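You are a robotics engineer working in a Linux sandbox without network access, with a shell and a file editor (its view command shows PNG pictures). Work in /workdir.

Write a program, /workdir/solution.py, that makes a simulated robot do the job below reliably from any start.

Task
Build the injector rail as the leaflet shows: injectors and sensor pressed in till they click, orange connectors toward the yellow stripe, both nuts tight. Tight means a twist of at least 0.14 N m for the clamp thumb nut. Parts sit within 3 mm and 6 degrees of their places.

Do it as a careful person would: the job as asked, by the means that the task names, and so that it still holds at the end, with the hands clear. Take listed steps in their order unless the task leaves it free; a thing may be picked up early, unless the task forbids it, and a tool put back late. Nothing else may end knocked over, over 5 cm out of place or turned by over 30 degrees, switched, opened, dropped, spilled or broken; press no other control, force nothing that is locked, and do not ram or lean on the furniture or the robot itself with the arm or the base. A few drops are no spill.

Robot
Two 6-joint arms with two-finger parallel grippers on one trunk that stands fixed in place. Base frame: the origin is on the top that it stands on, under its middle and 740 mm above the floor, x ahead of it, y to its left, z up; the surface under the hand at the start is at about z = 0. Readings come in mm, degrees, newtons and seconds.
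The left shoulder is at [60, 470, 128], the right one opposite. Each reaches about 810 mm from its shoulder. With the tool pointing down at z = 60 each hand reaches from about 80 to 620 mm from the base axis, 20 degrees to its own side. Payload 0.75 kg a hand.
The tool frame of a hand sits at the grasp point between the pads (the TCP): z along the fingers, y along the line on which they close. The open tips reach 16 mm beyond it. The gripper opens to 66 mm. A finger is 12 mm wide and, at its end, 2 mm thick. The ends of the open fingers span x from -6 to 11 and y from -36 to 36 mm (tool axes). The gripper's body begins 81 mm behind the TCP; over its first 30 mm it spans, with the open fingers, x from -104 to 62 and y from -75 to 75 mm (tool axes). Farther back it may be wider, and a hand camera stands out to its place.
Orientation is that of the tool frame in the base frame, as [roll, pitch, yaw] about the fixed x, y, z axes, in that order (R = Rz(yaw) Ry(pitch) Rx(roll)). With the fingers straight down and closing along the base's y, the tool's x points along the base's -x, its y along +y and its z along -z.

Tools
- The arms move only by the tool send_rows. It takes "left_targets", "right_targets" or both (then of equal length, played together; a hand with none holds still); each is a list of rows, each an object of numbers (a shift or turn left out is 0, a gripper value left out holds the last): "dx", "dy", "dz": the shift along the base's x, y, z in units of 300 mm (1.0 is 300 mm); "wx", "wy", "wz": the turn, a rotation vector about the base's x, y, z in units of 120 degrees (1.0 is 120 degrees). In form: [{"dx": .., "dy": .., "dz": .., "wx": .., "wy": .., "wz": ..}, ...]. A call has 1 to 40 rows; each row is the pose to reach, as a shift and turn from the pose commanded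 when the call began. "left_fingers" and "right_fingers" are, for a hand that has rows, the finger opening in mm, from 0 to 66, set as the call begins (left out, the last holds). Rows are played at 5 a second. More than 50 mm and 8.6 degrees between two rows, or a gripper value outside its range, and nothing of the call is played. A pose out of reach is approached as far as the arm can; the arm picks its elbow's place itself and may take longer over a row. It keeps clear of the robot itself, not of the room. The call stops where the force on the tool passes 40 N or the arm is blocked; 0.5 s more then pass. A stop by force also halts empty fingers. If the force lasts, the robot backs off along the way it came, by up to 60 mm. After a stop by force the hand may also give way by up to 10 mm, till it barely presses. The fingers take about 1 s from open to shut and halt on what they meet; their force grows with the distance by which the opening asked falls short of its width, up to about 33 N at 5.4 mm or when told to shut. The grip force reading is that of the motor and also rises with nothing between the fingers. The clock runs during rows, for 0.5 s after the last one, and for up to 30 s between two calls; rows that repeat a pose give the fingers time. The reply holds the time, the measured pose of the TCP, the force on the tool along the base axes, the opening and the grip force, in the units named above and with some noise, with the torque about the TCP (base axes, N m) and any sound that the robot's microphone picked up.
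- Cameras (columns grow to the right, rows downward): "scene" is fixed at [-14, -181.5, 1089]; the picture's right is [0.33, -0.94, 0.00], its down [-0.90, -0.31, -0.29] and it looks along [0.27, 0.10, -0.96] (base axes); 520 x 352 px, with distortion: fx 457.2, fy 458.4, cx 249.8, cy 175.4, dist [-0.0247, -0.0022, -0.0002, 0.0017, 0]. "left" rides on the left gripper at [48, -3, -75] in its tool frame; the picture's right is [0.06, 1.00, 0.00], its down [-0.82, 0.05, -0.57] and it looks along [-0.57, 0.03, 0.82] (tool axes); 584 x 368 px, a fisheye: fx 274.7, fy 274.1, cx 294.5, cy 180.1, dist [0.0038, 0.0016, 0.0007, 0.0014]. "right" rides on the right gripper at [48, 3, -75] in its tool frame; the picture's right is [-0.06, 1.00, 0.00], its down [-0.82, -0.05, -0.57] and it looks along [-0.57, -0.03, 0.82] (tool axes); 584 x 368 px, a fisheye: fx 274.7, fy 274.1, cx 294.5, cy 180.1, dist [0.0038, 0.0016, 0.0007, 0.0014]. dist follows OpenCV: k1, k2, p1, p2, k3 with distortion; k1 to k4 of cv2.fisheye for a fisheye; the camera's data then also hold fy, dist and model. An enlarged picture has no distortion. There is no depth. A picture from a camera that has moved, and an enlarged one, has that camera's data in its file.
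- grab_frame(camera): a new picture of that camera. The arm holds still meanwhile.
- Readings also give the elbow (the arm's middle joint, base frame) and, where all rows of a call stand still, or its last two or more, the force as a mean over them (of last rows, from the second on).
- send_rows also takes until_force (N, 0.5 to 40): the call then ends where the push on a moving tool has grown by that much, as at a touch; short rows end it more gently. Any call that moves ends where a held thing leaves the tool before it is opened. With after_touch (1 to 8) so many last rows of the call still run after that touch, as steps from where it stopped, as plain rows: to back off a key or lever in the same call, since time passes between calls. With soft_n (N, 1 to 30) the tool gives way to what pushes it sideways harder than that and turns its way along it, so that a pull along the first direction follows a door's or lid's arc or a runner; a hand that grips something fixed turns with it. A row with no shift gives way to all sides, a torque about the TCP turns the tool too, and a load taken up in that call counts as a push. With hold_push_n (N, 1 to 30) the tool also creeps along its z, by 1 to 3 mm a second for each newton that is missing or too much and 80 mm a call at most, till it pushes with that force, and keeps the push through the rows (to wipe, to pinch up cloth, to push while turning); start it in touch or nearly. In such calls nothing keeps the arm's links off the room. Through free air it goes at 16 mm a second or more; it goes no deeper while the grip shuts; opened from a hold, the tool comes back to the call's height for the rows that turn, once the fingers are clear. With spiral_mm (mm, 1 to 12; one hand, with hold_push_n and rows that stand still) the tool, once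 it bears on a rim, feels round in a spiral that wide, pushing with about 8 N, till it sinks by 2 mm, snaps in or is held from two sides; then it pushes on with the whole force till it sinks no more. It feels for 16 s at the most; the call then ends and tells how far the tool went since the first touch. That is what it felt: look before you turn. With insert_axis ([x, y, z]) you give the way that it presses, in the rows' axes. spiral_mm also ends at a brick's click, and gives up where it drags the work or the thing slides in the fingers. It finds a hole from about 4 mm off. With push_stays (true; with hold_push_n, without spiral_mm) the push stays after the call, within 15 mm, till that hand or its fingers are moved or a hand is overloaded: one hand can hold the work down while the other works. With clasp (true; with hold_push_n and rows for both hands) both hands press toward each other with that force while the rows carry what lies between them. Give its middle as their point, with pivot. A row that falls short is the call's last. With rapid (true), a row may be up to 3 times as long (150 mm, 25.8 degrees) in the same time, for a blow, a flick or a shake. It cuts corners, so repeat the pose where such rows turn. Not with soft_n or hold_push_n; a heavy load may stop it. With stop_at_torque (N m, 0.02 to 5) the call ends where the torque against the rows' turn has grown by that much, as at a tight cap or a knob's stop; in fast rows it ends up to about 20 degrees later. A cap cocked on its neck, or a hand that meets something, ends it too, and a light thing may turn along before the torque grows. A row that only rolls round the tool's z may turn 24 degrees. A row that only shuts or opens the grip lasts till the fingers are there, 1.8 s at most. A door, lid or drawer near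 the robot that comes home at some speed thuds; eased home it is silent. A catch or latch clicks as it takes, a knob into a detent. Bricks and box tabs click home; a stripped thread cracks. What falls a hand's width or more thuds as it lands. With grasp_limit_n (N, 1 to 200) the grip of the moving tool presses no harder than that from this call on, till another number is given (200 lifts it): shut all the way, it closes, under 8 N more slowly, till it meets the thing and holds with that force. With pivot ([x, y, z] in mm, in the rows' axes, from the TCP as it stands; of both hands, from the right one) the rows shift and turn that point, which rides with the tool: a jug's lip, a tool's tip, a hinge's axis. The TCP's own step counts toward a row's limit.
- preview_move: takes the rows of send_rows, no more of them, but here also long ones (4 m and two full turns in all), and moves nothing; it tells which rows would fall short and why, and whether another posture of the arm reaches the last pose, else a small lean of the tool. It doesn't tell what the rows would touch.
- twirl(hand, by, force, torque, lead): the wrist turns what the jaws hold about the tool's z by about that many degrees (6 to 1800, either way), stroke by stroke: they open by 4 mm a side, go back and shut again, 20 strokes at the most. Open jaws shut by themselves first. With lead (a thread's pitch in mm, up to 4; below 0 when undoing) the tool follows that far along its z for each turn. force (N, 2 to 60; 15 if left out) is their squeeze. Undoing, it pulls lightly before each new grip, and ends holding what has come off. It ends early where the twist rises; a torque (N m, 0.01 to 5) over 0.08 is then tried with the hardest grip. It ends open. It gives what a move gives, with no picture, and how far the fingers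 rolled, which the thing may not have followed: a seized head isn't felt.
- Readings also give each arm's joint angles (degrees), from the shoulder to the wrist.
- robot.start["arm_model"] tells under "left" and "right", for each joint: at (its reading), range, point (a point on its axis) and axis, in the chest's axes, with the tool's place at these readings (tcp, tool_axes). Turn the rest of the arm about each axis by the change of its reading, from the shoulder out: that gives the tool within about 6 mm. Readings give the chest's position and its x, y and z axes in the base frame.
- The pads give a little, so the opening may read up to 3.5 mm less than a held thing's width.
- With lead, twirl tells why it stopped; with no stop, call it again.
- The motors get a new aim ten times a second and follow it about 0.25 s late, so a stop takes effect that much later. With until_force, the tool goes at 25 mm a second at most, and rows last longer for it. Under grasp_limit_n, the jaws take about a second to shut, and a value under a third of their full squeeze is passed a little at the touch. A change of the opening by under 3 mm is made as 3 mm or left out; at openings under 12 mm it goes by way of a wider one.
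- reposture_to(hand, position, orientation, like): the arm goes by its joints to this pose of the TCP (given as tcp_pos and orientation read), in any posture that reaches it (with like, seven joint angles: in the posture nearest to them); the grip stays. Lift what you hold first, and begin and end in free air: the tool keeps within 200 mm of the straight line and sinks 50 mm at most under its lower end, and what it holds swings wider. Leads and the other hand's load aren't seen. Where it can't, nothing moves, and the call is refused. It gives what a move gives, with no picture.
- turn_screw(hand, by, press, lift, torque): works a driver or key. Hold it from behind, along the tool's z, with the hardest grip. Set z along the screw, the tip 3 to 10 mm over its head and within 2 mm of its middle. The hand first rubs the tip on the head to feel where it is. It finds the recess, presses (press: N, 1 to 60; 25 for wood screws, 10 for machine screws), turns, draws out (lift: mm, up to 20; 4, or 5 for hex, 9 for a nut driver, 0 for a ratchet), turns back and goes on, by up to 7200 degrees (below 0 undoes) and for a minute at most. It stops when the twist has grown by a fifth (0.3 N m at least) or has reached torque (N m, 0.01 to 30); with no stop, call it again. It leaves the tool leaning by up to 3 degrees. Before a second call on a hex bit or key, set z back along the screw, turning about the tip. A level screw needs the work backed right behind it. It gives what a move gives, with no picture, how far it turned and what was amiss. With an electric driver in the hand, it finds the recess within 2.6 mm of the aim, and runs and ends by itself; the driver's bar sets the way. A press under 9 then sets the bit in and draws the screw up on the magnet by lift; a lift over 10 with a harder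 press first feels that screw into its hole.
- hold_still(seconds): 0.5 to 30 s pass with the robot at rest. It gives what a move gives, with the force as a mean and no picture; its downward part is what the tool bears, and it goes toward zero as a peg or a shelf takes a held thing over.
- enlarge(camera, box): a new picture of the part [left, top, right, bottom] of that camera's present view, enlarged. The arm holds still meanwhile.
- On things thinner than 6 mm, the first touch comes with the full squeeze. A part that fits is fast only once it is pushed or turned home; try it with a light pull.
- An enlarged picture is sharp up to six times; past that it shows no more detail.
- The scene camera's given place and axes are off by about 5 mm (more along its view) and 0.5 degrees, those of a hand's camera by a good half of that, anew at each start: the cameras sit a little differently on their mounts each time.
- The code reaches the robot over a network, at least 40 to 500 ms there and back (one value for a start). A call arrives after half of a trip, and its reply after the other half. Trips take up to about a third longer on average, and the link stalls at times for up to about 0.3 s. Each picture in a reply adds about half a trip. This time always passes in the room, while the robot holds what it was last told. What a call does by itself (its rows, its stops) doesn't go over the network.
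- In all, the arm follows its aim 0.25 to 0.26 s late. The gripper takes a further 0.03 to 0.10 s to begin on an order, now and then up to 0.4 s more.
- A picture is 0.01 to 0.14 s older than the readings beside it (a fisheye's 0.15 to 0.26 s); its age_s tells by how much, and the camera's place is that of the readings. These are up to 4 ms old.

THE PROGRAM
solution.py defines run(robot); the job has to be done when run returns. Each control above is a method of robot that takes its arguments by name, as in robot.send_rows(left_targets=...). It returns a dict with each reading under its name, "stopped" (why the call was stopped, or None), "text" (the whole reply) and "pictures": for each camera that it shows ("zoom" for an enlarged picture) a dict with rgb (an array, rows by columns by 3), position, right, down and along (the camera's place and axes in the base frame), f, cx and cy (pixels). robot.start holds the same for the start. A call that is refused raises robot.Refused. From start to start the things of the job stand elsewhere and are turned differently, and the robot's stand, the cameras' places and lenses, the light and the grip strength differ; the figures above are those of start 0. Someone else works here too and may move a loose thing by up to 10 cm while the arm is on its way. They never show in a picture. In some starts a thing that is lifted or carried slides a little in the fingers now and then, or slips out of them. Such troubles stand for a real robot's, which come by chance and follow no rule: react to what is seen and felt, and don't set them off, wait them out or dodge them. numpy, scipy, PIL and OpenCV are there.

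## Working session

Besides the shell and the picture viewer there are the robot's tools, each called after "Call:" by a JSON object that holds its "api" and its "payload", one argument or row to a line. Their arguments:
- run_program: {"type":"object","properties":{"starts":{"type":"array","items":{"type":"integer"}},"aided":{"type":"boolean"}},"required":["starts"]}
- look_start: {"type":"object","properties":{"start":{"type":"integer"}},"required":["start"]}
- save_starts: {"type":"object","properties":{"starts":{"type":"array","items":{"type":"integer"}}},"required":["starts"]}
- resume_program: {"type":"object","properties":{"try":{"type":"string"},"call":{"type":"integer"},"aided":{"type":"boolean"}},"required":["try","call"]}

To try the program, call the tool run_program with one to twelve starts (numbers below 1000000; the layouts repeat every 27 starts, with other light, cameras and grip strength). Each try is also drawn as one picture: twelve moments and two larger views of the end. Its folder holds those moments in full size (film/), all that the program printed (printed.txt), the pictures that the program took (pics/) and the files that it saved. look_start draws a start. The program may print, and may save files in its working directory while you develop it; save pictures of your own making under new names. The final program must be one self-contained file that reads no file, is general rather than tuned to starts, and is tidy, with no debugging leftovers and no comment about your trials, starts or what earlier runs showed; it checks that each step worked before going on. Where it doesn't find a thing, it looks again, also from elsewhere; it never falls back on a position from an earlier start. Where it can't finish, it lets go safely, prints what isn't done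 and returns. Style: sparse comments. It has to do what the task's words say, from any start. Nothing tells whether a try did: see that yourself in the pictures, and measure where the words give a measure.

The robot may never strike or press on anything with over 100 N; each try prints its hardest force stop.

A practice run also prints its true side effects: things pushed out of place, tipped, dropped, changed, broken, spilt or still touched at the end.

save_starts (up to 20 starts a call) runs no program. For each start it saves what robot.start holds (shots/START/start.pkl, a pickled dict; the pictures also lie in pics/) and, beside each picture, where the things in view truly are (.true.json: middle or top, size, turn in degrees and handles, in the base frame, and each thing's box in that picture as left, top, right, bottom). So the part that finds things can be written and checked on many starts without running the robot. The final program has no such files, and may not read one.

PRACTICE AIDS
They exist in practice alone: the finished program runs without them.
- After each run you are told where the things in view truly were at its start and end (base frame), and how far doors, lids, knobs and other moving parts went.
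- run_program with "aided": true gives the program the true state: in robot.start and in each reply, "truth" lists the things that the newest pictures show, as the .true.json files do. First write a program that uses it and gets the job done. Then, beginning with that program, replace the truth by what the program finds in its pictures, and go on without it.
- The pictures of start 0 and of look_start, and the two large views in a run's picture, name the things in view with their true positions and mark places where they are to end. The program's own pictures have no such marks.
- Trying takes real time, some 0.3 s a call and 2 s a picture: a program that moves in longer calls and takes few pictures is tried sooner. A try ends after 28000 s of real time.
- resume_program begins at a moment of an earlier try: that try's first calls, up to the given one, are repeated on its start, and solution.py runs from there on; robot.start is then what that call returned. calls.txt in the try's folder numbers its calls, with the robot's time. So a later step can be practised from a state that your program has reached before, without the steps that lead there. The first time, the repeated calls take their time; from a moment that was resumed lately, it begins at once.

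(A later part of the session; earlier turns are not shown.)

```bash
cd /workdir; cat src/h_find.py
```

```text
# ---------------------------------------------------------------- finding and measuring

WANTED = {'long block': 1, 'square block': 1, 'bar': 1, 'injector': 4, 'sensor': 1, 'nut': 2, 'seal': 4}
STATIONS = [(290, 110), (120, 170), (260, 400), (440, 370), (450, 130), (70, 10), (330, 560), (130, 320), (560, 250), (200, 250), (340, -30)]


def resting(kind, T, slack=1):
    """The spread of a thing's pose where it rests; with slack, it may be propped up."""
    if kind in ('injector', 'sensor') and not upright(T):
        return spread_along(turn(Z * heading(T[:3, 2])), (6, 6, .3 * slack, 4 if kind == 'injector' else .1, .6 * slack, 6))
    return spread_along(np.eye(3), (6, 6, .4 * slack, .5 * slack, .5 * slack, .1 if kind in ('seal', 'nut', 'sensor') else 6))


class Finder(Planner):
    def __init__(self, robot):
        super().__init__(robot)
        self.wanted, self.rail, self.cal = dict(WANTED), None, None

    def state(self, arm, tag, T=None, point=(0, 0, 0)): #dev
        log(f'  t{arm.reply["time_s"]:.0f}', tag, '' if T is None else difference(arm.tool, T, point), 'F', arm.force, 'open', arm.opening, arm.reply[arm.side + '_finger_force'], says(arm)) #dev

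    def show(self, arm, tag, shape, picture, fit, guess): #dev
        n = dump(tag, picture, [(shape, fit.T)], [(fingers(arm.opening), arm.tool)]) #dev
        log(f'  #{n}', tag, '%.2f' % fit.score, fit.count, difference(fit.T, guess, fit.centre), *['%s %.1f' % kv for kv in getattr(fit, 'shares', {}).items()]) #dev

    def screens(self, arm, thing):
        out = [(fingers(arm.opening), arm.tool)]
        if arm.held not in (None, thing):
            out.append((arm.held.shape, arm.tool @ arm.hold))
        if thing is not self.rail:
            out.append((self.rail.shape, self.rail.T))
        return out

    def overlook(self, arm, point, distance=400, lowest=300):
        """Takes the camera to where it looks down on a point, clear of the fingers; false if it cannot."""
        options = []
        for yaw, pitch, roll in itertools.product(range(0, 360, 20), range(-25, 66, 10), (0, -20, 20)):
            T = arm.view(point, distance, downward(yaw, pitch, roll), 15)
            T = shift(0, 0, max(0, lowest - T[2, 3])) @ T
            slant = between(apply(T, arm.mount()[:3, 3]) - point, Z)
            options.append((self.strain(arm, T) + (slant / 15) ** 2 + norm(arm.solve(T) - arm.q) / 90, T))
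        for cost, T in sorted(options, key=lambda o: o[0])[:40]:
            if cost < np.inf and self.room(arm, arm.solve(T)) >= 25:
                self.go(arm, T)
                if not arm.held and arm.opening < 60:
                    arm.grip(66, rows=3)
                return True
        return False

    def nearest_arm(self, point):
        return min(self.arms, key=lambda arm: norm(arm.base[:3, 3] - point) + 60 * arm.parked)

    def tour(self, near=None):
        """Takes the hands over the table, first round a point if one is given, and yields the arm at each stop."""
        stops = [] if near is None else [(self.nearest_arm(near), near * (1, 1, 0) + d) for d in np.vstack([0 * Z, ring(110, 0, n=3)])]
        for stations in (STATIONS[:5], STATIONS[5:]):
            stops += [(arm, np.array([x, y * arm.sign, 0.])) for arm in sorted(self.arms, key=lambda a: a.parked) for x, y in stations]
        for arm, point in stops:
            if self.overlook(arm, point):
                yield arm

    def scene(self):
        return Picture(self.robot.grab_frame(camera='scene')['pictures']['scene'])

    def get_bearings(self):
        """Finds the leaflet and the rail, calibrates the arms on the rail, and then finds the rest."""
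        for arm in self.arms:
            self.park(arm)
        for picture in itertools.chain([self.scene()], (arm.look() for arm in self.tour())):
            for kind in ('leaflet', 'rail'):
                found = [] if self.of(kind) else spot(kind, [View(picture, self.of('leaflet'))])
                log(kind, [('%.2f' % s, T[:2, 3], heading(T[:3, 0])) for s, T in found[:2]], dump('start', picture)) #dev
                if found and found[0][0] > .82:
                    self.things.append(Thing(kind, found[0][1]))
            if self.of('leaflet') and self.of('rail'):
                break
        if not self.of('rail'):
            raise Trouble('the rail is not to be seen')
        self.rail = self.of('rail')[0]
        self.cal = Calibration(self.arms, self.rail)
        for arm in self.arms:
            self.calibrate(arm)
        pictures = []
        for arm in self.tour():
            pictures.append(self.scan(arm, self.wanted))
            if len(pictures) >= 10 and all(len(self.of(kind)) >= n for kind, n in self.wanted.items()):
                break
        for leaflet in self.of('leaflet'):
            found = spot('leaflet', [View(picture) for picture in pictures], near=leaflet.T)
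            log('leaflet', [('%.2f' % s, T[:2, 3], heading(T[:3, 0])) for s, T in found[:2]]) #dev
            if found and found[0][0] > .85:
                leaflet.T = found[0][1]

    def calibrate(self, arm):
        """Finds the arm's errors from the sight of its fingertips, and of the rail from several sides."""
        picture = arm.look(apply(arm.tool, (0, 0, 5)), 110)
        T = arm.tool
        for reach in (8, 1.5):
            fit = Fit(fingers(arm.opening, True), T, picture, reach=reach, spread=(4, 4, 4, .3, .3, .3))
            T = fit.T
        if fit.score > .4:
            self.cal.update(arm, picture, fit, True)
        log(arm.side, 'fingers', fit.score, arm.error[9:]) #dev
        known = False
        for yaw, pitch, roll, distance in ((0, 15, 0, 330), (0, -15, 0, 230), (70, 10, -20, 250), (140, 25, 0, 230), (-70, 10, 20, 250), (-140, 25, 0, 230)):
            point = apply(self.rail.T, (15, 0, 20))
            outward = (point - arm.base[:3, 3]) * (1, 1, 0)
            for back in range(0, 300, 20):
                T = shift(*-back * unit(outward)) @ arm.view(point, distance, downward(heading(outward) + yaw, pitch, roll))
                T[2, 3] = max(T[2, 3], 135)
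                if arm.reaches(T, 4) and self.room(arm, arm.solve(T)) >= 25:
                    self.go(arm, T)
                    known = (known and self.fix_rail(arm, self.rail.T)) or self.spot_rail(arm)
                    break
        log(arm.error, self.cal.x[30:]) #dev

    def fix_rail(self, arm, guess):
        """Fits the whole rail near a guess and learns from it; false if it is not there."""
        picture, T = arm.look(apply(guess, (15, 0, 30)), 340), guess
        for reach in (16, 2.5):
            fit = Fit(self.rail.shape, T, picture, self.screens(arm, self.rail), reach, (15, 15, 15, 4, 4, 4))
            T = fit.T
        self.show(arm, 'whole rail', self.rail.shape, picture, fit, self.rail.T) #dev
        if fit.score > .55 and not self.cal.update(arm, picture, fit):
            log('  RAIL MOVED') #dev
            self.cal.place_rail(fit.T)
            return self.cal.update(arm, picture, fit)
        return fit.score > .55

    def spot_rail(self, arm):
        found = spot('rail', [View(arm.look(), self.of('leaflet'))])
        return any(self.fix_rail(arm, T) for score, T in found[:2] if score > .45)

    def find_rail(self):
        if not any(self.spot_rail(arm) for arm in self.tour(self.rail.middle)):
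            raise Trouble('the rail is not to be seen')

    def sight_rail(self, arm, point, learn=False, guess=None, spread=(2, 2, 1.5, .4, .4, .6), size=200):
        """The rail as this arm's camera sees it round one of its points; where too little of it shows, as it was last known."""
        guess = self.rail.T if guess is None else guess
        picture = arm.look(apply(guess, point), size)
        for reach in (4, 9):
            fit = Fit(self.rail.shape, guess, picture, self.screens(arm, self.rail), reach, spread, point)
            self.show(arm, 'rail', self.rail.shape, picture, fit, guess) #dev
            if fit.score > .5:
                break
        else:
            if fit.count > 70 and fit.score < .35:
                raise RailLost('the rail is not where it was')
            fit.T, fit.spread = guess, spread
        if learn and fit.score > .6:
            self.cal.update(arm, picture, fit)
            fit.T = arm.tool @ arm.mount() @ inv(picture.pose) @ fit.T
        return fit

    def identify(self, arm, thing, guesses, reach):
        """The best fit of a resting thing, among guesses, in a close picture."""
        picture = arm.look(apply(guesses[0], thing.centre), 2 * thing.radius + 2 * reach + 24)
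        screens = self.screens(arm, thing)
        fits = [Fit(thing.shape, T, picture, screens, reach, resting(thing.kind, T)) for T in guesses]
        best = max(fits, key=lambda f: f.score)
        if thing.kind in RESTS and best.score > .3:
            tilted = [nudge(best.T, np.r_[0, 0, 3, 14 * a], thing.centre) for a in ring(1, 0, n=4) * (best.score < .8)]
            propped = max((Fit(thing.shape, T, picture, screens, 4, resting(thing.kind, T, 12)) for T in [best.T] + tilted[:4 if best.score < .8 else 0]), key=lambda f: f.score)
            log('     flat', ['%.2f' % f.score for f in fits], 'propped %.2f' % propped.score, difference(propped.T, best.T, thing.centre)) #dev
            best = propped if propped.score > best.score + .1 else best
        self.show(arm, thing.kind, thing.shape, picture, best, guesses[0]) #dev
        return best

    def scan(self, arm, kinds):
        """Adds the things that this camera sees well and that are not known yet; gives its wide picture."""
        picture = arm.look()
        dump('wide', picture) #dev
        view, eye = View(picture, self.of('leaflet')), picture.pose[:3, 3]
        for kind in kinds:
            if len(self.of(kind)) >= self.wanted[kind]:
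                continue
            small = kind in RESTS
            found = spot(kind, [view], self.of('rail', 'long block', 'square block', 'bar') * small)
            guesses = [(T, apply(T, LOOKS[kind][0][1].mean(0))) for score, T in found if score > (.55 if small else .8)]
            while guesses and len(self.of(kind)) < self.wanted[kind]:
                first = guesses[0][1]
                same = [between(key - eye, first - eye) < 2 for _, key in guesses]
                group = [T for (T, key), alike in zip(guesses, same) if alike and not self.covered(key, eye, kind)]
                guesses = [g for g, alike in zip(guesses, same) if not alike]
                if group and between(eye - first, Z) < 38:
                    thing = Thing(kind, group[0])
                    fit = self.identify(arm, thing, group, 6)
                    if fit.score > .6:
                        thing.T = fit.T
                        self.things.append(thing)
                        log('FOUND', kind, thing.middle, thing.T[:3, 2]) #dev
        return picture

    def covered(self, point, eye, kind):
        """Whether what shows at a point is a thing that is known already."""
        return any(hidden(apply(inv(t.T), [point]), apply(inv(t.T), eye), t.shape, 9 if t.kind == kind else 2)[0] for t in self.things)

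    def search(self, kind, near=None):
        """Looks till one more thing of a kind is found."""
        known = len(self.of(kind))
        for count, arm in enumerate(self.tour(near)):
            self.scan(arm, [kind])
            if len(self.of(kind)) > known or (known and count >= 3):
                return
        raise Trouble('no %s is to be seen' % kind)

    def check_hold(self, arm):
        """Measures how the thing sits in the fingers, between whose pads it can only slide and swivel."""
        thing, shape = arm.held, arm.held.shape
        if arm.opening < 4:
            raise Trouble('the %s is not in the fingers' % thing.kind)
        if thing.kind == 'seal':
            squash = inv(arm.hold) @ np.diag([1, min(1, (arm.opening + .5) / 18), 1, 1]) @ arm.hold
            shape = [Solid(apply(squash, s.points), s.colour) for s in shape]
        T, grasp, long = arm.tool @ arm.hold, Z * GRIPS[thing.kind][0], thing.kind == 'bar'
        picture, screens = arm.look(apply(T, thing.centre), 2 * thing.radius + 30), self.screens(arm, thing)
        fit = Fit(shape, T, picture, screens, 3, spread_along(arm.tool, (1, .001, .5, .001, .15, .001 + .3 * long)), grasp)
        swivels = [nudge(fit.T, np.r_[0, 0, 0, arm.tool[:3, 1] * a], grasp) for a in ((0, -12, 12) if fit.score < .65 else (0,))]
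        slid = max((Fit(shape, S, picture, screens, 8, spread_along(arm.tool, (4, .001, 4, .001, 6, .001 + .3 * long)), grasp) for S in swivels), key=lambda f: f.score)
        log('     firm %.2f slid %.2f' % (fit.score, slid.score), difference(inv(arm.tool) @ slid.T, arm.hold, grasp)) #dev
        fit = slid if slid.score > fit.score + .08 else fit
        self.show(arm, 'hold', shape, picture, fit, T) #dev
        if fit.score < .4:
            raise Trouble('the %s sits badly in the fingers' % thing.kind)
        arm.hold = inv(arm.tool) @ fit.T
```

```bash
cd /workdir; cat src/i_job.py
```

```text
# ---------------------------------------------------------------- handling the parts

SEAT = {'seal': 29.5, 'injector': 12.3, 'sensor': 21.5, 'bar': SHOULDER, 'nut': SHOULDER + 8}
MOUTH = {'injector': 40.5, 'sensor': RAIL_TOP}
PECKS = ((0, 0), (1.2, 0), (-1.2, 0), (0, 1.2), (0, -1.2))


class Handler(Finder):
    def __init__(self, robot):
        super().__init__(robot)
        self.last_seen = {}

    def lose(self, thing, place=None):
        self.things.remove(thing)
        self.last_seen[thing.kind] = thing.middle if place is None else place

    def pick(self, arm, thing, G):
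        """Takes a thing by the grasp G; false if it did not lie as planned."""
        height, _, width, force = GRIPS[thing.kind]
        planned = thing.T
        arm.grip(width)
        self.go(arm, shift(0, 0, 25) @ planned @ G)
        fit = self.identify(arm, thing, [planned], 12)
        if fit.score < .5:
            log('  GONE') #dev
            self.lose(thing)
            return False
        change = difference(fit.T, planned, thing.centre)
        for other in self.of(*WANTED):
            if other.distance(thing.middle[None], 70) < 70:
                other.T = shift(*change[:2], 0) @ other.T
        thing.T, T = fit.T, fit.T @ G
        if norm(change[:3]) > 12 or norm(change[3:]) > 10 or not arm.reaches(T) or self.crowding(T, width, thing) == np.inf:
            log('  replan', change) #dev
            return False
        arm.line(shift(0, 0, 15) @ T)
        if self.identify(arm, thing, [thing.T], 3).score < .45:
            log('  GONE late') #dev
            self.lose(thing)
            return False
        arm.line(T, 5)
        arm.settle(T, across=1, along=.8)
        self.state(arm, 'at', T) #dev
        arm.grip(0, force, 6)
        self.state(arm, 'gripped', T) #dev
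        arm.held, arm.hold, arm.taken_at = thing, inv(arm.tool) @ thing.T, T
        arm.hold = nudge(arm.hold, np.r_[0, -apply(arm.hold, Z * height)[1], 0, angles(swing(arm.hold[:3, 2], arm.hold[:3, 2] * (1, 0, 1)))], Z * height)
        arm.line(shift(0, 0, 25) @ T)
        self.check_hold(arm)
        return True

    def let_go(self, arm, away=25 * Z):
        thing = arm.held
        thing.T = arm.tool @ arm.hold
        arm.push(0)
        arm.held = None
        arm.grip(GRIPS[thing.kind][2] - 3, rows=3)
        arm.line(shift(*away) @ arm.tool)

    def lay_down(self, arm, T):
        """Sets the held thing down with the tool near T, as low as both can go."""
        thing = arm.held
        lowest = min(apply(T @ arm.hold, thing.cloud)[:, 2].min(), apply(T, hand_points(arm.opening))[:, 2].min() - 1)
        T = shift(0, 0, max(0, -lowest)) @ T
        self.go(arm, shift(0, 0, 20) @ T)
        arm.settle(T, across=5, along=1, tilt=2)
        self.state(arm, 'laid', T) #dev
        self.let_go(arm)

    def choose(self, kind, targets):
        """Which thing of a kind to take next, and how: (thing, plan, whether the plan is only a first leg)."""
        if kind in self.last_seen or not self.of(kind):
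            self.search(kind, self.last_seen.pop(kind, None))
        plans = [(self.carry(thing, thing.T, targets, fine=True), thing) for thing in self.of(kind)]
        for plan, thing in sorted(plans, key=lambda p: p[0][0] if p[0] else np.inf):
            relay = self.relay(thing, targets, plan[0] - 3 if plan else np.inf)
            if relay or plan:
                return thing, relay or plan, bool(relay)
        for thing in self.of(kind):
            self.lose(thing)
        raise Trouble('there is no way to carry the ' + kind)

    def fetch(self, kind, seats):
        """Takes a thing so that it can go to one of these seats on the rail, by way of the table if need be."""
        for _ in range(8):
            thing, (cost, arm, G, target), relay = self.choose(kind, self.rail.T @ np.array(seats))
            log('plan', thing.kind, 'relay' if relay else 'direct', arm.side, '%.1f' % cost, thing.middle, arm.solve(thing.T @ G), (thing.T @ G)[:3, 2], '->', target[:3, 3], arm.solve(target @ G), (target @ G)[:3, 2]) #dev
            seat = inv(self.rail.T) @ target
            if self.pick(arm, thing, G):
                if not relay:
                    return arm, thing, seat
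                self.lay_down(arm, target @ inv(arm.hold))
                self.lose(thing)
        raise Trouble('could not get hold of the ' + kind)

    def bring(self, arm, place):
        """Carries the held thing to a place on the rail, and measures it in the fingers there."""
        T = self.rail.T @ place @ inv(arm.hold)
        arm.line(T) if norm(difference(T, arm.tool)) < 20 else self.go(arm, T)
        self.check_hold(arm)

    def poise(self, arm, rail, entry, lift):
        """The tool pose from which a dip by lift takes the held thing to its entry pose on the rail."""
        T = rail @ entry @ inv(arm.hold)
        if not arm.reaches(T, -1):
            raise Trouble('out of reach')
        return arm.tool_at(arm.dipped(arm.solve(T), -lift, arm.hold[:3, 3]))

    def align(self, arm, entry, lift, across):
        """Poises the held thing before its entry pose, as the camera sees it and the rail."""
        self.bring(arm, shift(0, 0, 14) @ entry)
        tip = arm.hold[:3, 3]
        for looks in range(6):
            rail = self.sight_rail(arm, entry[:3, 3], learn=looks == 0).T
            T = self.poise(arm, rail, entry, lift)
            self.state(arm, 'align', T, tip) #dev
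            if arm.settle(T, tip, 1.3 * across, 1.3, 1.3, tries=0):
                break
            arm.settle(T, tip, across, 1, 1)
        return rail

    def lower(self, arm, rail, goal):
        """Dips the held thing to a height on the rail, or till it bears on something; gives what is left to go."""
        def left():
            return (inv(rail) @ arm.tool @ arm.hold)[2, 3] - goal

        arm.dip(left(), arm.hold[:3, 3])
        for more in (0, 1, 2):
            self.state(arm, 'lower %.1f' % left()) #dev
            if left() < 1 or (more and arm.force[2] > 3):
                break
            arm.dip(left() + 1 + more, arm.hold[:3, 3], relax=False)
        return left()

    def examine(self, arm, thing, guesses, spread, reach=3.):
        """Measures a thing on the rail, from guesses in the rail's frame; gives its pose there and the rail's."""
        rail = self.sight_rail(arm, guesses[0][:3, 3]).T
        picture = arm.look(apply(rail @ guesses[0], thing.centre), 2 * thing.radius + 30)
        screens = [(fingers(arm.opening), arm.tool), (self.rail.shape, rail)]
        fit = max((Fit(thing.shape, rail @ S, picture, screens, reach, spread) for S in guesses), key=lambda f: f.score)
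        self.show(arm, 'set ' + thing.kind, thing.shape, picture, fit, rail @ guesses[0]) #dev
        if fit.score < .45:
            self.lose(thing)
            raise Trouble('the %s is not where it was put' % thing.kind)
        thing.T = fit.T
        return inv(rail) @ fit.T, rail

    def mount(self, thing, seat):
        """Makes a thing a part of the rail's shape."""
        self.things.remove(thing)
        self.wanted[thing.kind] -= 1
        covered = [s for s in self.rail.shape if s.planes is None and norm(s.points.mean(0)[:2] - seat[:2, 3]) < 1]
        self.rail.shape = [s for s in self.rail.shape if s not in covered] + [Solid(apply(seat, s.points), s.colour) for s in thing.shape]
        self.cal.loosen_rail()

    def standing(self, kind, x):
        """The thing of a kind that has been stood at x on the rail, if there is one."""
        there = [t for t in self.of(kind) if upright(t.T) and norm((inv(self.rail.T) @ t.T)[:2, 3] - (x, 0)) < 5]
        return there[0] if there else None

    def sweep(self, arm, q, opening, thing):
        """The angles between which the last joint can turn, from posture q, without the hand meeting anything."""
        def free(angle):
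            points = apply(arm.tool_at(q + ROLL_JOINT * (angle - q[5])), hand_points(opening))
            return clearance(points[points[:, 2] > 110], self.others(thing), 10) > 8

        low, high = q[5], q[5]
        while low > LOWEST[5] + 5 and free(max(low - 10, LOWEST[5] + 5)):
            low = max(low - 10, LOWEST[5] + 5)
        while high < HIGHEST[5] - 5 and free(min(high + 10, HIGHEST[5] - 5)):
            high = min(high + 10, HIGHEST[5] - 5)
        return low, high

    def overhand(self, thing, poses, height, opening):
        """Takes a hand over a thing, coaxial, so that it can turn it through these poses; gives the arm and the grasp."""
        best = np.inf, None, None
        for arm, azimuth in itertools.product(self.arms, range(0, 360, 10)):
            G = pose(downward(azimuth), Z * (height + 16))
            tools = np.array(poses) @ G
            cost = self.strain(arm, tools, True).max() + arm.parked + 2.5 * (thing.kind == 'injector') * (1 - G[1, 0])
            if cost < best[0]:
                cost += max(self.crowding(T, opening, thing) for T in tools)
            if cost < best[0] and len(poses) > 1:
                low, high = self.sweep(arm, arm.solve(tools[0]), opening, thing)
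                cost += 0 if low <= arm.solve(tools[1])[5] <= high else 20
            if cost < best[0]:
                best = cost, arm, G
        _, arm, G = best
        if not arm:
            raise Trouble('cannot reach over the ' + thing.kind)
        arm.grip(opening)
        self.go(arm, shift(0, 0, 28) @ poses[0] @ G)
        return arm, G

    def recover(self):
        """Frees the hands after a mishap; what they still hold goes back to where it was taken."""
        for arm in self.arms:
            thing = arm.held
            if thing:
                arm.grip(0, GRIPS[thing.kind][3], 6)
                place = arm.tool[:3, 3]
                try:
                    if arm.opening > 4:
                        self.lay_down(arm, shift(0, 0, 1) @ arm.taken_at)
                        place = thing.middle
                finally:
                    self.lose(thing, place)
                    arm.held = None
            if not arm.parked:
                arm.grip(min(66, max(arm.opening + 8, 24)), rows=3)
                arm.drive(self.raised(arm, arm.q, 130))


# ---------------------------------------------------------------- the job


class Job(Handler):
    def put_seal(self, x):
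        arm, thing, seat = self.fetch('seal', turned(shift(x, 0, RAIL_TOP)))
        rail = self.align(arm, shift(0, 0, -1) @ seat, 3.5, .45)
        self.lower(arm, rail, SEAT['seal'])
        self.state(arm, 'down', rail @ seat @ inv(arm.hold), arm.hold[:3, 3]) #dev
        self.let_go(arm)
        seat = shift(0, 0, SEAT['seal'] - RAIL_TOP) @ seat
        cocked = [nudge(seat, np.r_[0, 0, 2, 25 * a], thing.centre) for a in ring(1, 0, n=6)]
        found, _ = self.examine(arm, thing, [seat] + cocked, (1.5, 1.5, 1.5, 10, 10, .1), 2.5)
        miss = difference(found, seat, thing.centre)
        log('SEAL', miss, tr(arm, 'seal', thing.middle)) #dev
        if between(found[:3, 2], Z) > 8 or norm(miss[:3]) > 3:
            raise Trouble('the seal does not sit in its port')
        self.mount(thing, seat)

    def stand(self, kind, x):
        """Puts an injector or the sensor loosely into its port."""
        mouth = MOUTH[kind]
        arm, thing, seat = self.fetch(kind, turned(shift(x, 0, mouth)))
        for across, along in PECKS:
            side = (seat @ inv(arm.hold))[:3, 1]
            rail = self.align(arm, shift(*(across * np.cross(side, Z) + along * side - Z)) @ seat, 4, .5)
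            left = self.lower(arm, rail, mouth - 6)
            self.state(arm, 'dipped', rail @ seat @ inv(arm.hold), arm.hold[:3, 3]) #dev
            if left < 2:
                break
            arm.line(shift(0, 0, 8) @ arm.tool)
        else:
            raise Trouble('the %s does not enter its port' % kind)
        arm.line(rail @ shift(0, 0, SEAT[kind] + 5 - mouth) @ seat @ inv(arm.hold), 3, learn=0)
        self.state(arm, 'down', rail @ seat @ inv(arm.hold), arm.hold[:3, 3]) #dev
        self.let_go(arm, -25 * arm.tool[:3, 2])
        thing.T = self.rail.T @ shift(0, 0, SEAT[kind] + 2 - mouth) @ seat
        log('STOOD', tr(arm, thing.kind, thing.middle)) #dev
        return thing

    def press_in(self, kind, x):
        """Stands an injector or the sensor in its port, turns the connector to the stripe, and presses till it clicks."""
        thing, keyed = self.standing(kind, x) or self.stand(kind, x), kind == 'injector'
        height, width = (65, 22) if keyed else (40, 24)
        spread = (1.2, 1.2, 2, 2, 2, 8 if keyed else .1)
        seat = shift(x, 0, SEAT[kind]) @ spin(Z * 180)
        arm, G = self.overhand(thing, [thing.T] + [self.rail.T @ seat] * keyed, height, width)
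        self.sight_rail(arm, seat[:3, 3], learn=True)
        stood = inv(self.rail.T) @ thing.T
        guesses = [shift(0, 0, up) @ stood @ spin(Z * a) for up in (0, 8) for a in (0, -30, 30)[:1 + 2 * keyed]]
        stood, rail = self.examine(arm, thing, guesses, spread, 4)
        log('   stands', stood[:3, 3], stood[:3, 2], heading(stood[:3, 0])) #dev
        top = apply(stood, Z * height)
        T = rail @ shift(*top - Z * height) @ spin(Z * heading(stood[:3, 0])) @ G
        arm.line(T, 5)
        arm.settle(T, across=.5)
        arm.grip(0, 200, 5)
        self.state(arm, 'gripped', T) #dev
        if arm.opening < 4:
            self.lose(thing)
            raise Trouble('missed the ' + kind)
        upright_there = rail @ shift(x, 0, stood[2, 3]) @ spin(Z * heading(stood[:3, 0])) @ G
        if norm(top[:2] - (x, 0)) > 1.5 or stood[2, 3] > seat[2, 3] + 5:
            arm.settle(upright_there, across=.6, tries=4)
            arm.push(5)
            self.state(arm, 'righted', upright_there) #dev
        if keyed:
            arm.roll(arm.q[5] + arm.solve(rail @ seat @ G)[5] - arm.solve(T)[5], 12)
            for _ in range(4):
                stood, _ = self.examine(arm, thing, [shift(0, 0, 2) @ seat @ spin(Z * a) for a in (0, -20, 20)], spread)
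                askew = wrap(heading(stood[:3, 0]) - 180)
                log('   askew %.1f' % askew, tr(arm, thing.kind, thing.middle)) #dev
                if abs(askew) < 1.5:
                    break
                arm.roll(arm.q[5] + askew)
        T, arm.heard = arm.tool, ''
        for force in (8, 14, 20, 25, 29, 33, 37, 41, 45):
            arm.push(force)
            self.state(arm, 'push %d' % force, T) #dev
            if arm.heard:
                break
        arm.push(0)
        arm.grip(width, rows=3)
        arm.line(shift(0, 0, 28) @ T)
        stood, _ = self.examine(arm, thing, [seat, shift(0, 0, 8) @ seat], spread, 4)
        log('PRESSED', arm.heard, stood[:3, 3], stood[:3, 2], heading(stood[:3, 0]), tr(arm, thing.kind, thing.middle), tr(arm, 'rail', thing.middle)) #dev
        if not arm.heard:
            raise Trouble('the %s did not click' % kind)
        self.mount(thing, seat)

    def put_bar(self):
        arm, thing, seat = self.fetch('bar', turned(shift(0, 0, STUD_TOP), 180))
        for across, along in PECKS:
            # The bar hides the rail below it, so the rail is sighted from either side.
            self.bring(arm, shift(0, 32, 14) @ seat)
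            fit = self.sight_rail(arm, seat[:3, 3], size=400)
            arm.line(self.rail.T @ shift(0, -32, 14) @ seat @ inv(arm.hold))
            rail = self.sight_rail(arm, seat[:3, 3], guess=fit.T, spread=fit.spread, size=400).T
            T = self.poise(arm, rail, shift(along, across, 0) @ seat, 3)
            arm.line(shift(0, 0, 6) @ T)
            self.check_hold(arm)
            T = self.poise(arm, rail, shift(along, across, 0) @ seat, 3)
            arm.settle(T, arm.hold[:3, 3], .4, 1, .3)
            self.state(arm, 'poised', T, arm.hold[:3, 3]) #dev
            if self.lower(arm, rail, STUD_TOP - 6) < 2:
                break
            arm.line(shift(0, 0, 14) @ arm.tool)
        else:
            raise Trouble('the bar does not go over the studs')
        arm.line(shift(0, 0, SHOULDER + 2 - (inv(rail) @ arm.tool @ arm.hold)[2, 3]) @ arm.tool, 3, learn=0)
        self.state(arm, 'down', rail @ seat @ inv(arm.hold), arm.hold[:3, 3]) #dev
        self.let_go(arm, 40 * Z)
        seat = shift(0, 0, SHOULDER - STUD_TOP) @ seat
        picture = arm.look(apply(rail @ seat, thing.centre), 400)
        fit = Fit(thing.shape, rail @ seat, picture, [(fingers(arm.opening), arm.tool)], 4, spread_along(rail, (1, 1, 5, .5, 3, .5)), thing.centre)
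        self.show(arm, 'set bar', thing.shape, picture, fit, rail @ seat) #dev
        log('BAR', tr(arm, 'bar', thing.middle)) #dev
        thing.T = fit.T
        if fit.score < .5 or abs(difference(fit.T, rail @ seat, thing.centre)[2]) > 3.5:
            raise Trouble('the bar does not lie on the shoulders of the studs')
        self.mount(thing, seat)

    def start_nut(self, x):
        """Sets a nut on its stud and gives it a first turn."""
        arm, thing, seat = self.fetch('nut', turned(shift(x, 0, STUD_TOP)))
        rail = self.align(arm, seat, 3, .4)
        self.lower(arm, rail, STUD_TOP - 3)
        self.state(arm, 'down', rail @ seat @ inv(arm.hold), arm.hold[:3, 3]) #dev
        arm.push(2)
        for angle in self.sweep(arm, arm.q, 33, thing):
            arm.roll(angle, 15)
        self.let_go(arm)
        thing.T = self.rail.T @ shift(x, 0, STUD_TOP - 2.5)
        return thing

    def screw_on(self, x):
        """Runs a nut down in strokes of the wrist and tightens it."""
        thing = self.standing('nut', x) or self.start_nut(x)
        seat, height = shift(x, 0, SEAT['nut']), (inv(self.rail.T) @ thing.T)[2, 3]
        arm, G = self.overhand(thing, [thing.T], 3.5, 31)
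        self.sight_rail(arm, seat[:3, 3], learn=True)
        low, high = self.sweep(arm, arm.solve(thing.T @ G), 31, thing)
        arm.roll(low)
        friction = []
        for _ in range(5):
            arm.roll(arm.q[5] + 3)
            friction.append(arm.torque[2])
        friction, turns, twists = np.median(friction), 0, []
        log('  sweep', low, high, 'friction', friction) #dev
        while turns < 10 and len(twists) < 5 and not (twists and max(twists) > .25 - .02 * len(twists)):
            arm.grip(31, rows=3)
            arm.roll(low)
            found, rail = self.examine(arm, thing, [shift(x, 0, max(height - turns, seat[2, 3]))], (2, 2, .5, .3, .3, .1))
            T = pose(downward(heading(arm.tool[:3, 0]) + 180), apply(rail @ found, G[:3, 3]))
            arm.settle(T, across=.5, along=1)
            self.state(arm, 'centred %.1f' % turns, T) #dev
            arm.grip(0, 200, 5)
            if not arm.roll(high, 8, stop_at_torque=.1):
                twists += self.tighten(arm, high, friction)
            turns += (arm.q[5] - low) / 360
        arm.grip(31, rows=3)
        arm.line(shift(0, 0, 25) @ arm.tool)
        found, _ = self.examine(arm, thing, [seat, shift(0, 0, 4) @ seat], (1, 1, 3, .3, .3, .1))
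        log('NUT', turns, twists, found[:3, 3], tr(arm, 'nut', thing.middle), tr(arm, 'rail', thing.middle)) #dev
        if max(twists + [0]) < .17:
            raise Trouble('the nut does not come tight')
        self.mount(thing, seat)

    def tighten(self, arm, limit, friction):
        """Turns on in small steps till the twist is enough or the fingers slip; gives the twist reached, if it had begun to rise."""
        readings, most = [0], 0
        for _ in range(22):
            if arm.q[5] > limit - 3:
                break
            arm.roll(arm.q[5] + 3)
            readings.append(arm.torque[2] - friction)
            twist = np.mean(readings[-2:])
            most = max(most, twist)
            if twist > .25 or twist < most - .08:
                break
        log('  twist', np.array(readings)) #dev
        return [most] * bool(most > .1)

    def insist(self, step, *args):
        """Tries a step till it has worked, looking again after each mishap."""
        for left in range(7, -1, -1):
            try:
                return step(*args)
            except (Trouble, self.robot.Refused) as trouble:
                log('TROUBLE', repr(trouble)) #dev
                self.recover()
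                if not left:
                    raise
                if isinstance(trouble, RailLost):
                    self.find_rail()

    def steps(self):
        out = [('seal %d' % (k + 1), self.put_seal, x) for k, x in enumerate(PORTS)]
        out += [('injector %d' % (k + 1), self.press_in, 'injector', x) for k, x in enumerate(PORTS)]
        out += [('sensor', self.press_in, 'sensor', SENSOR_PORT), ('clamp bar', self.put_bar)]
        return out + [('thumb nut %d' % (k + 1), self.screw_on, x) for k, x in enumerate(STUDS)]
```

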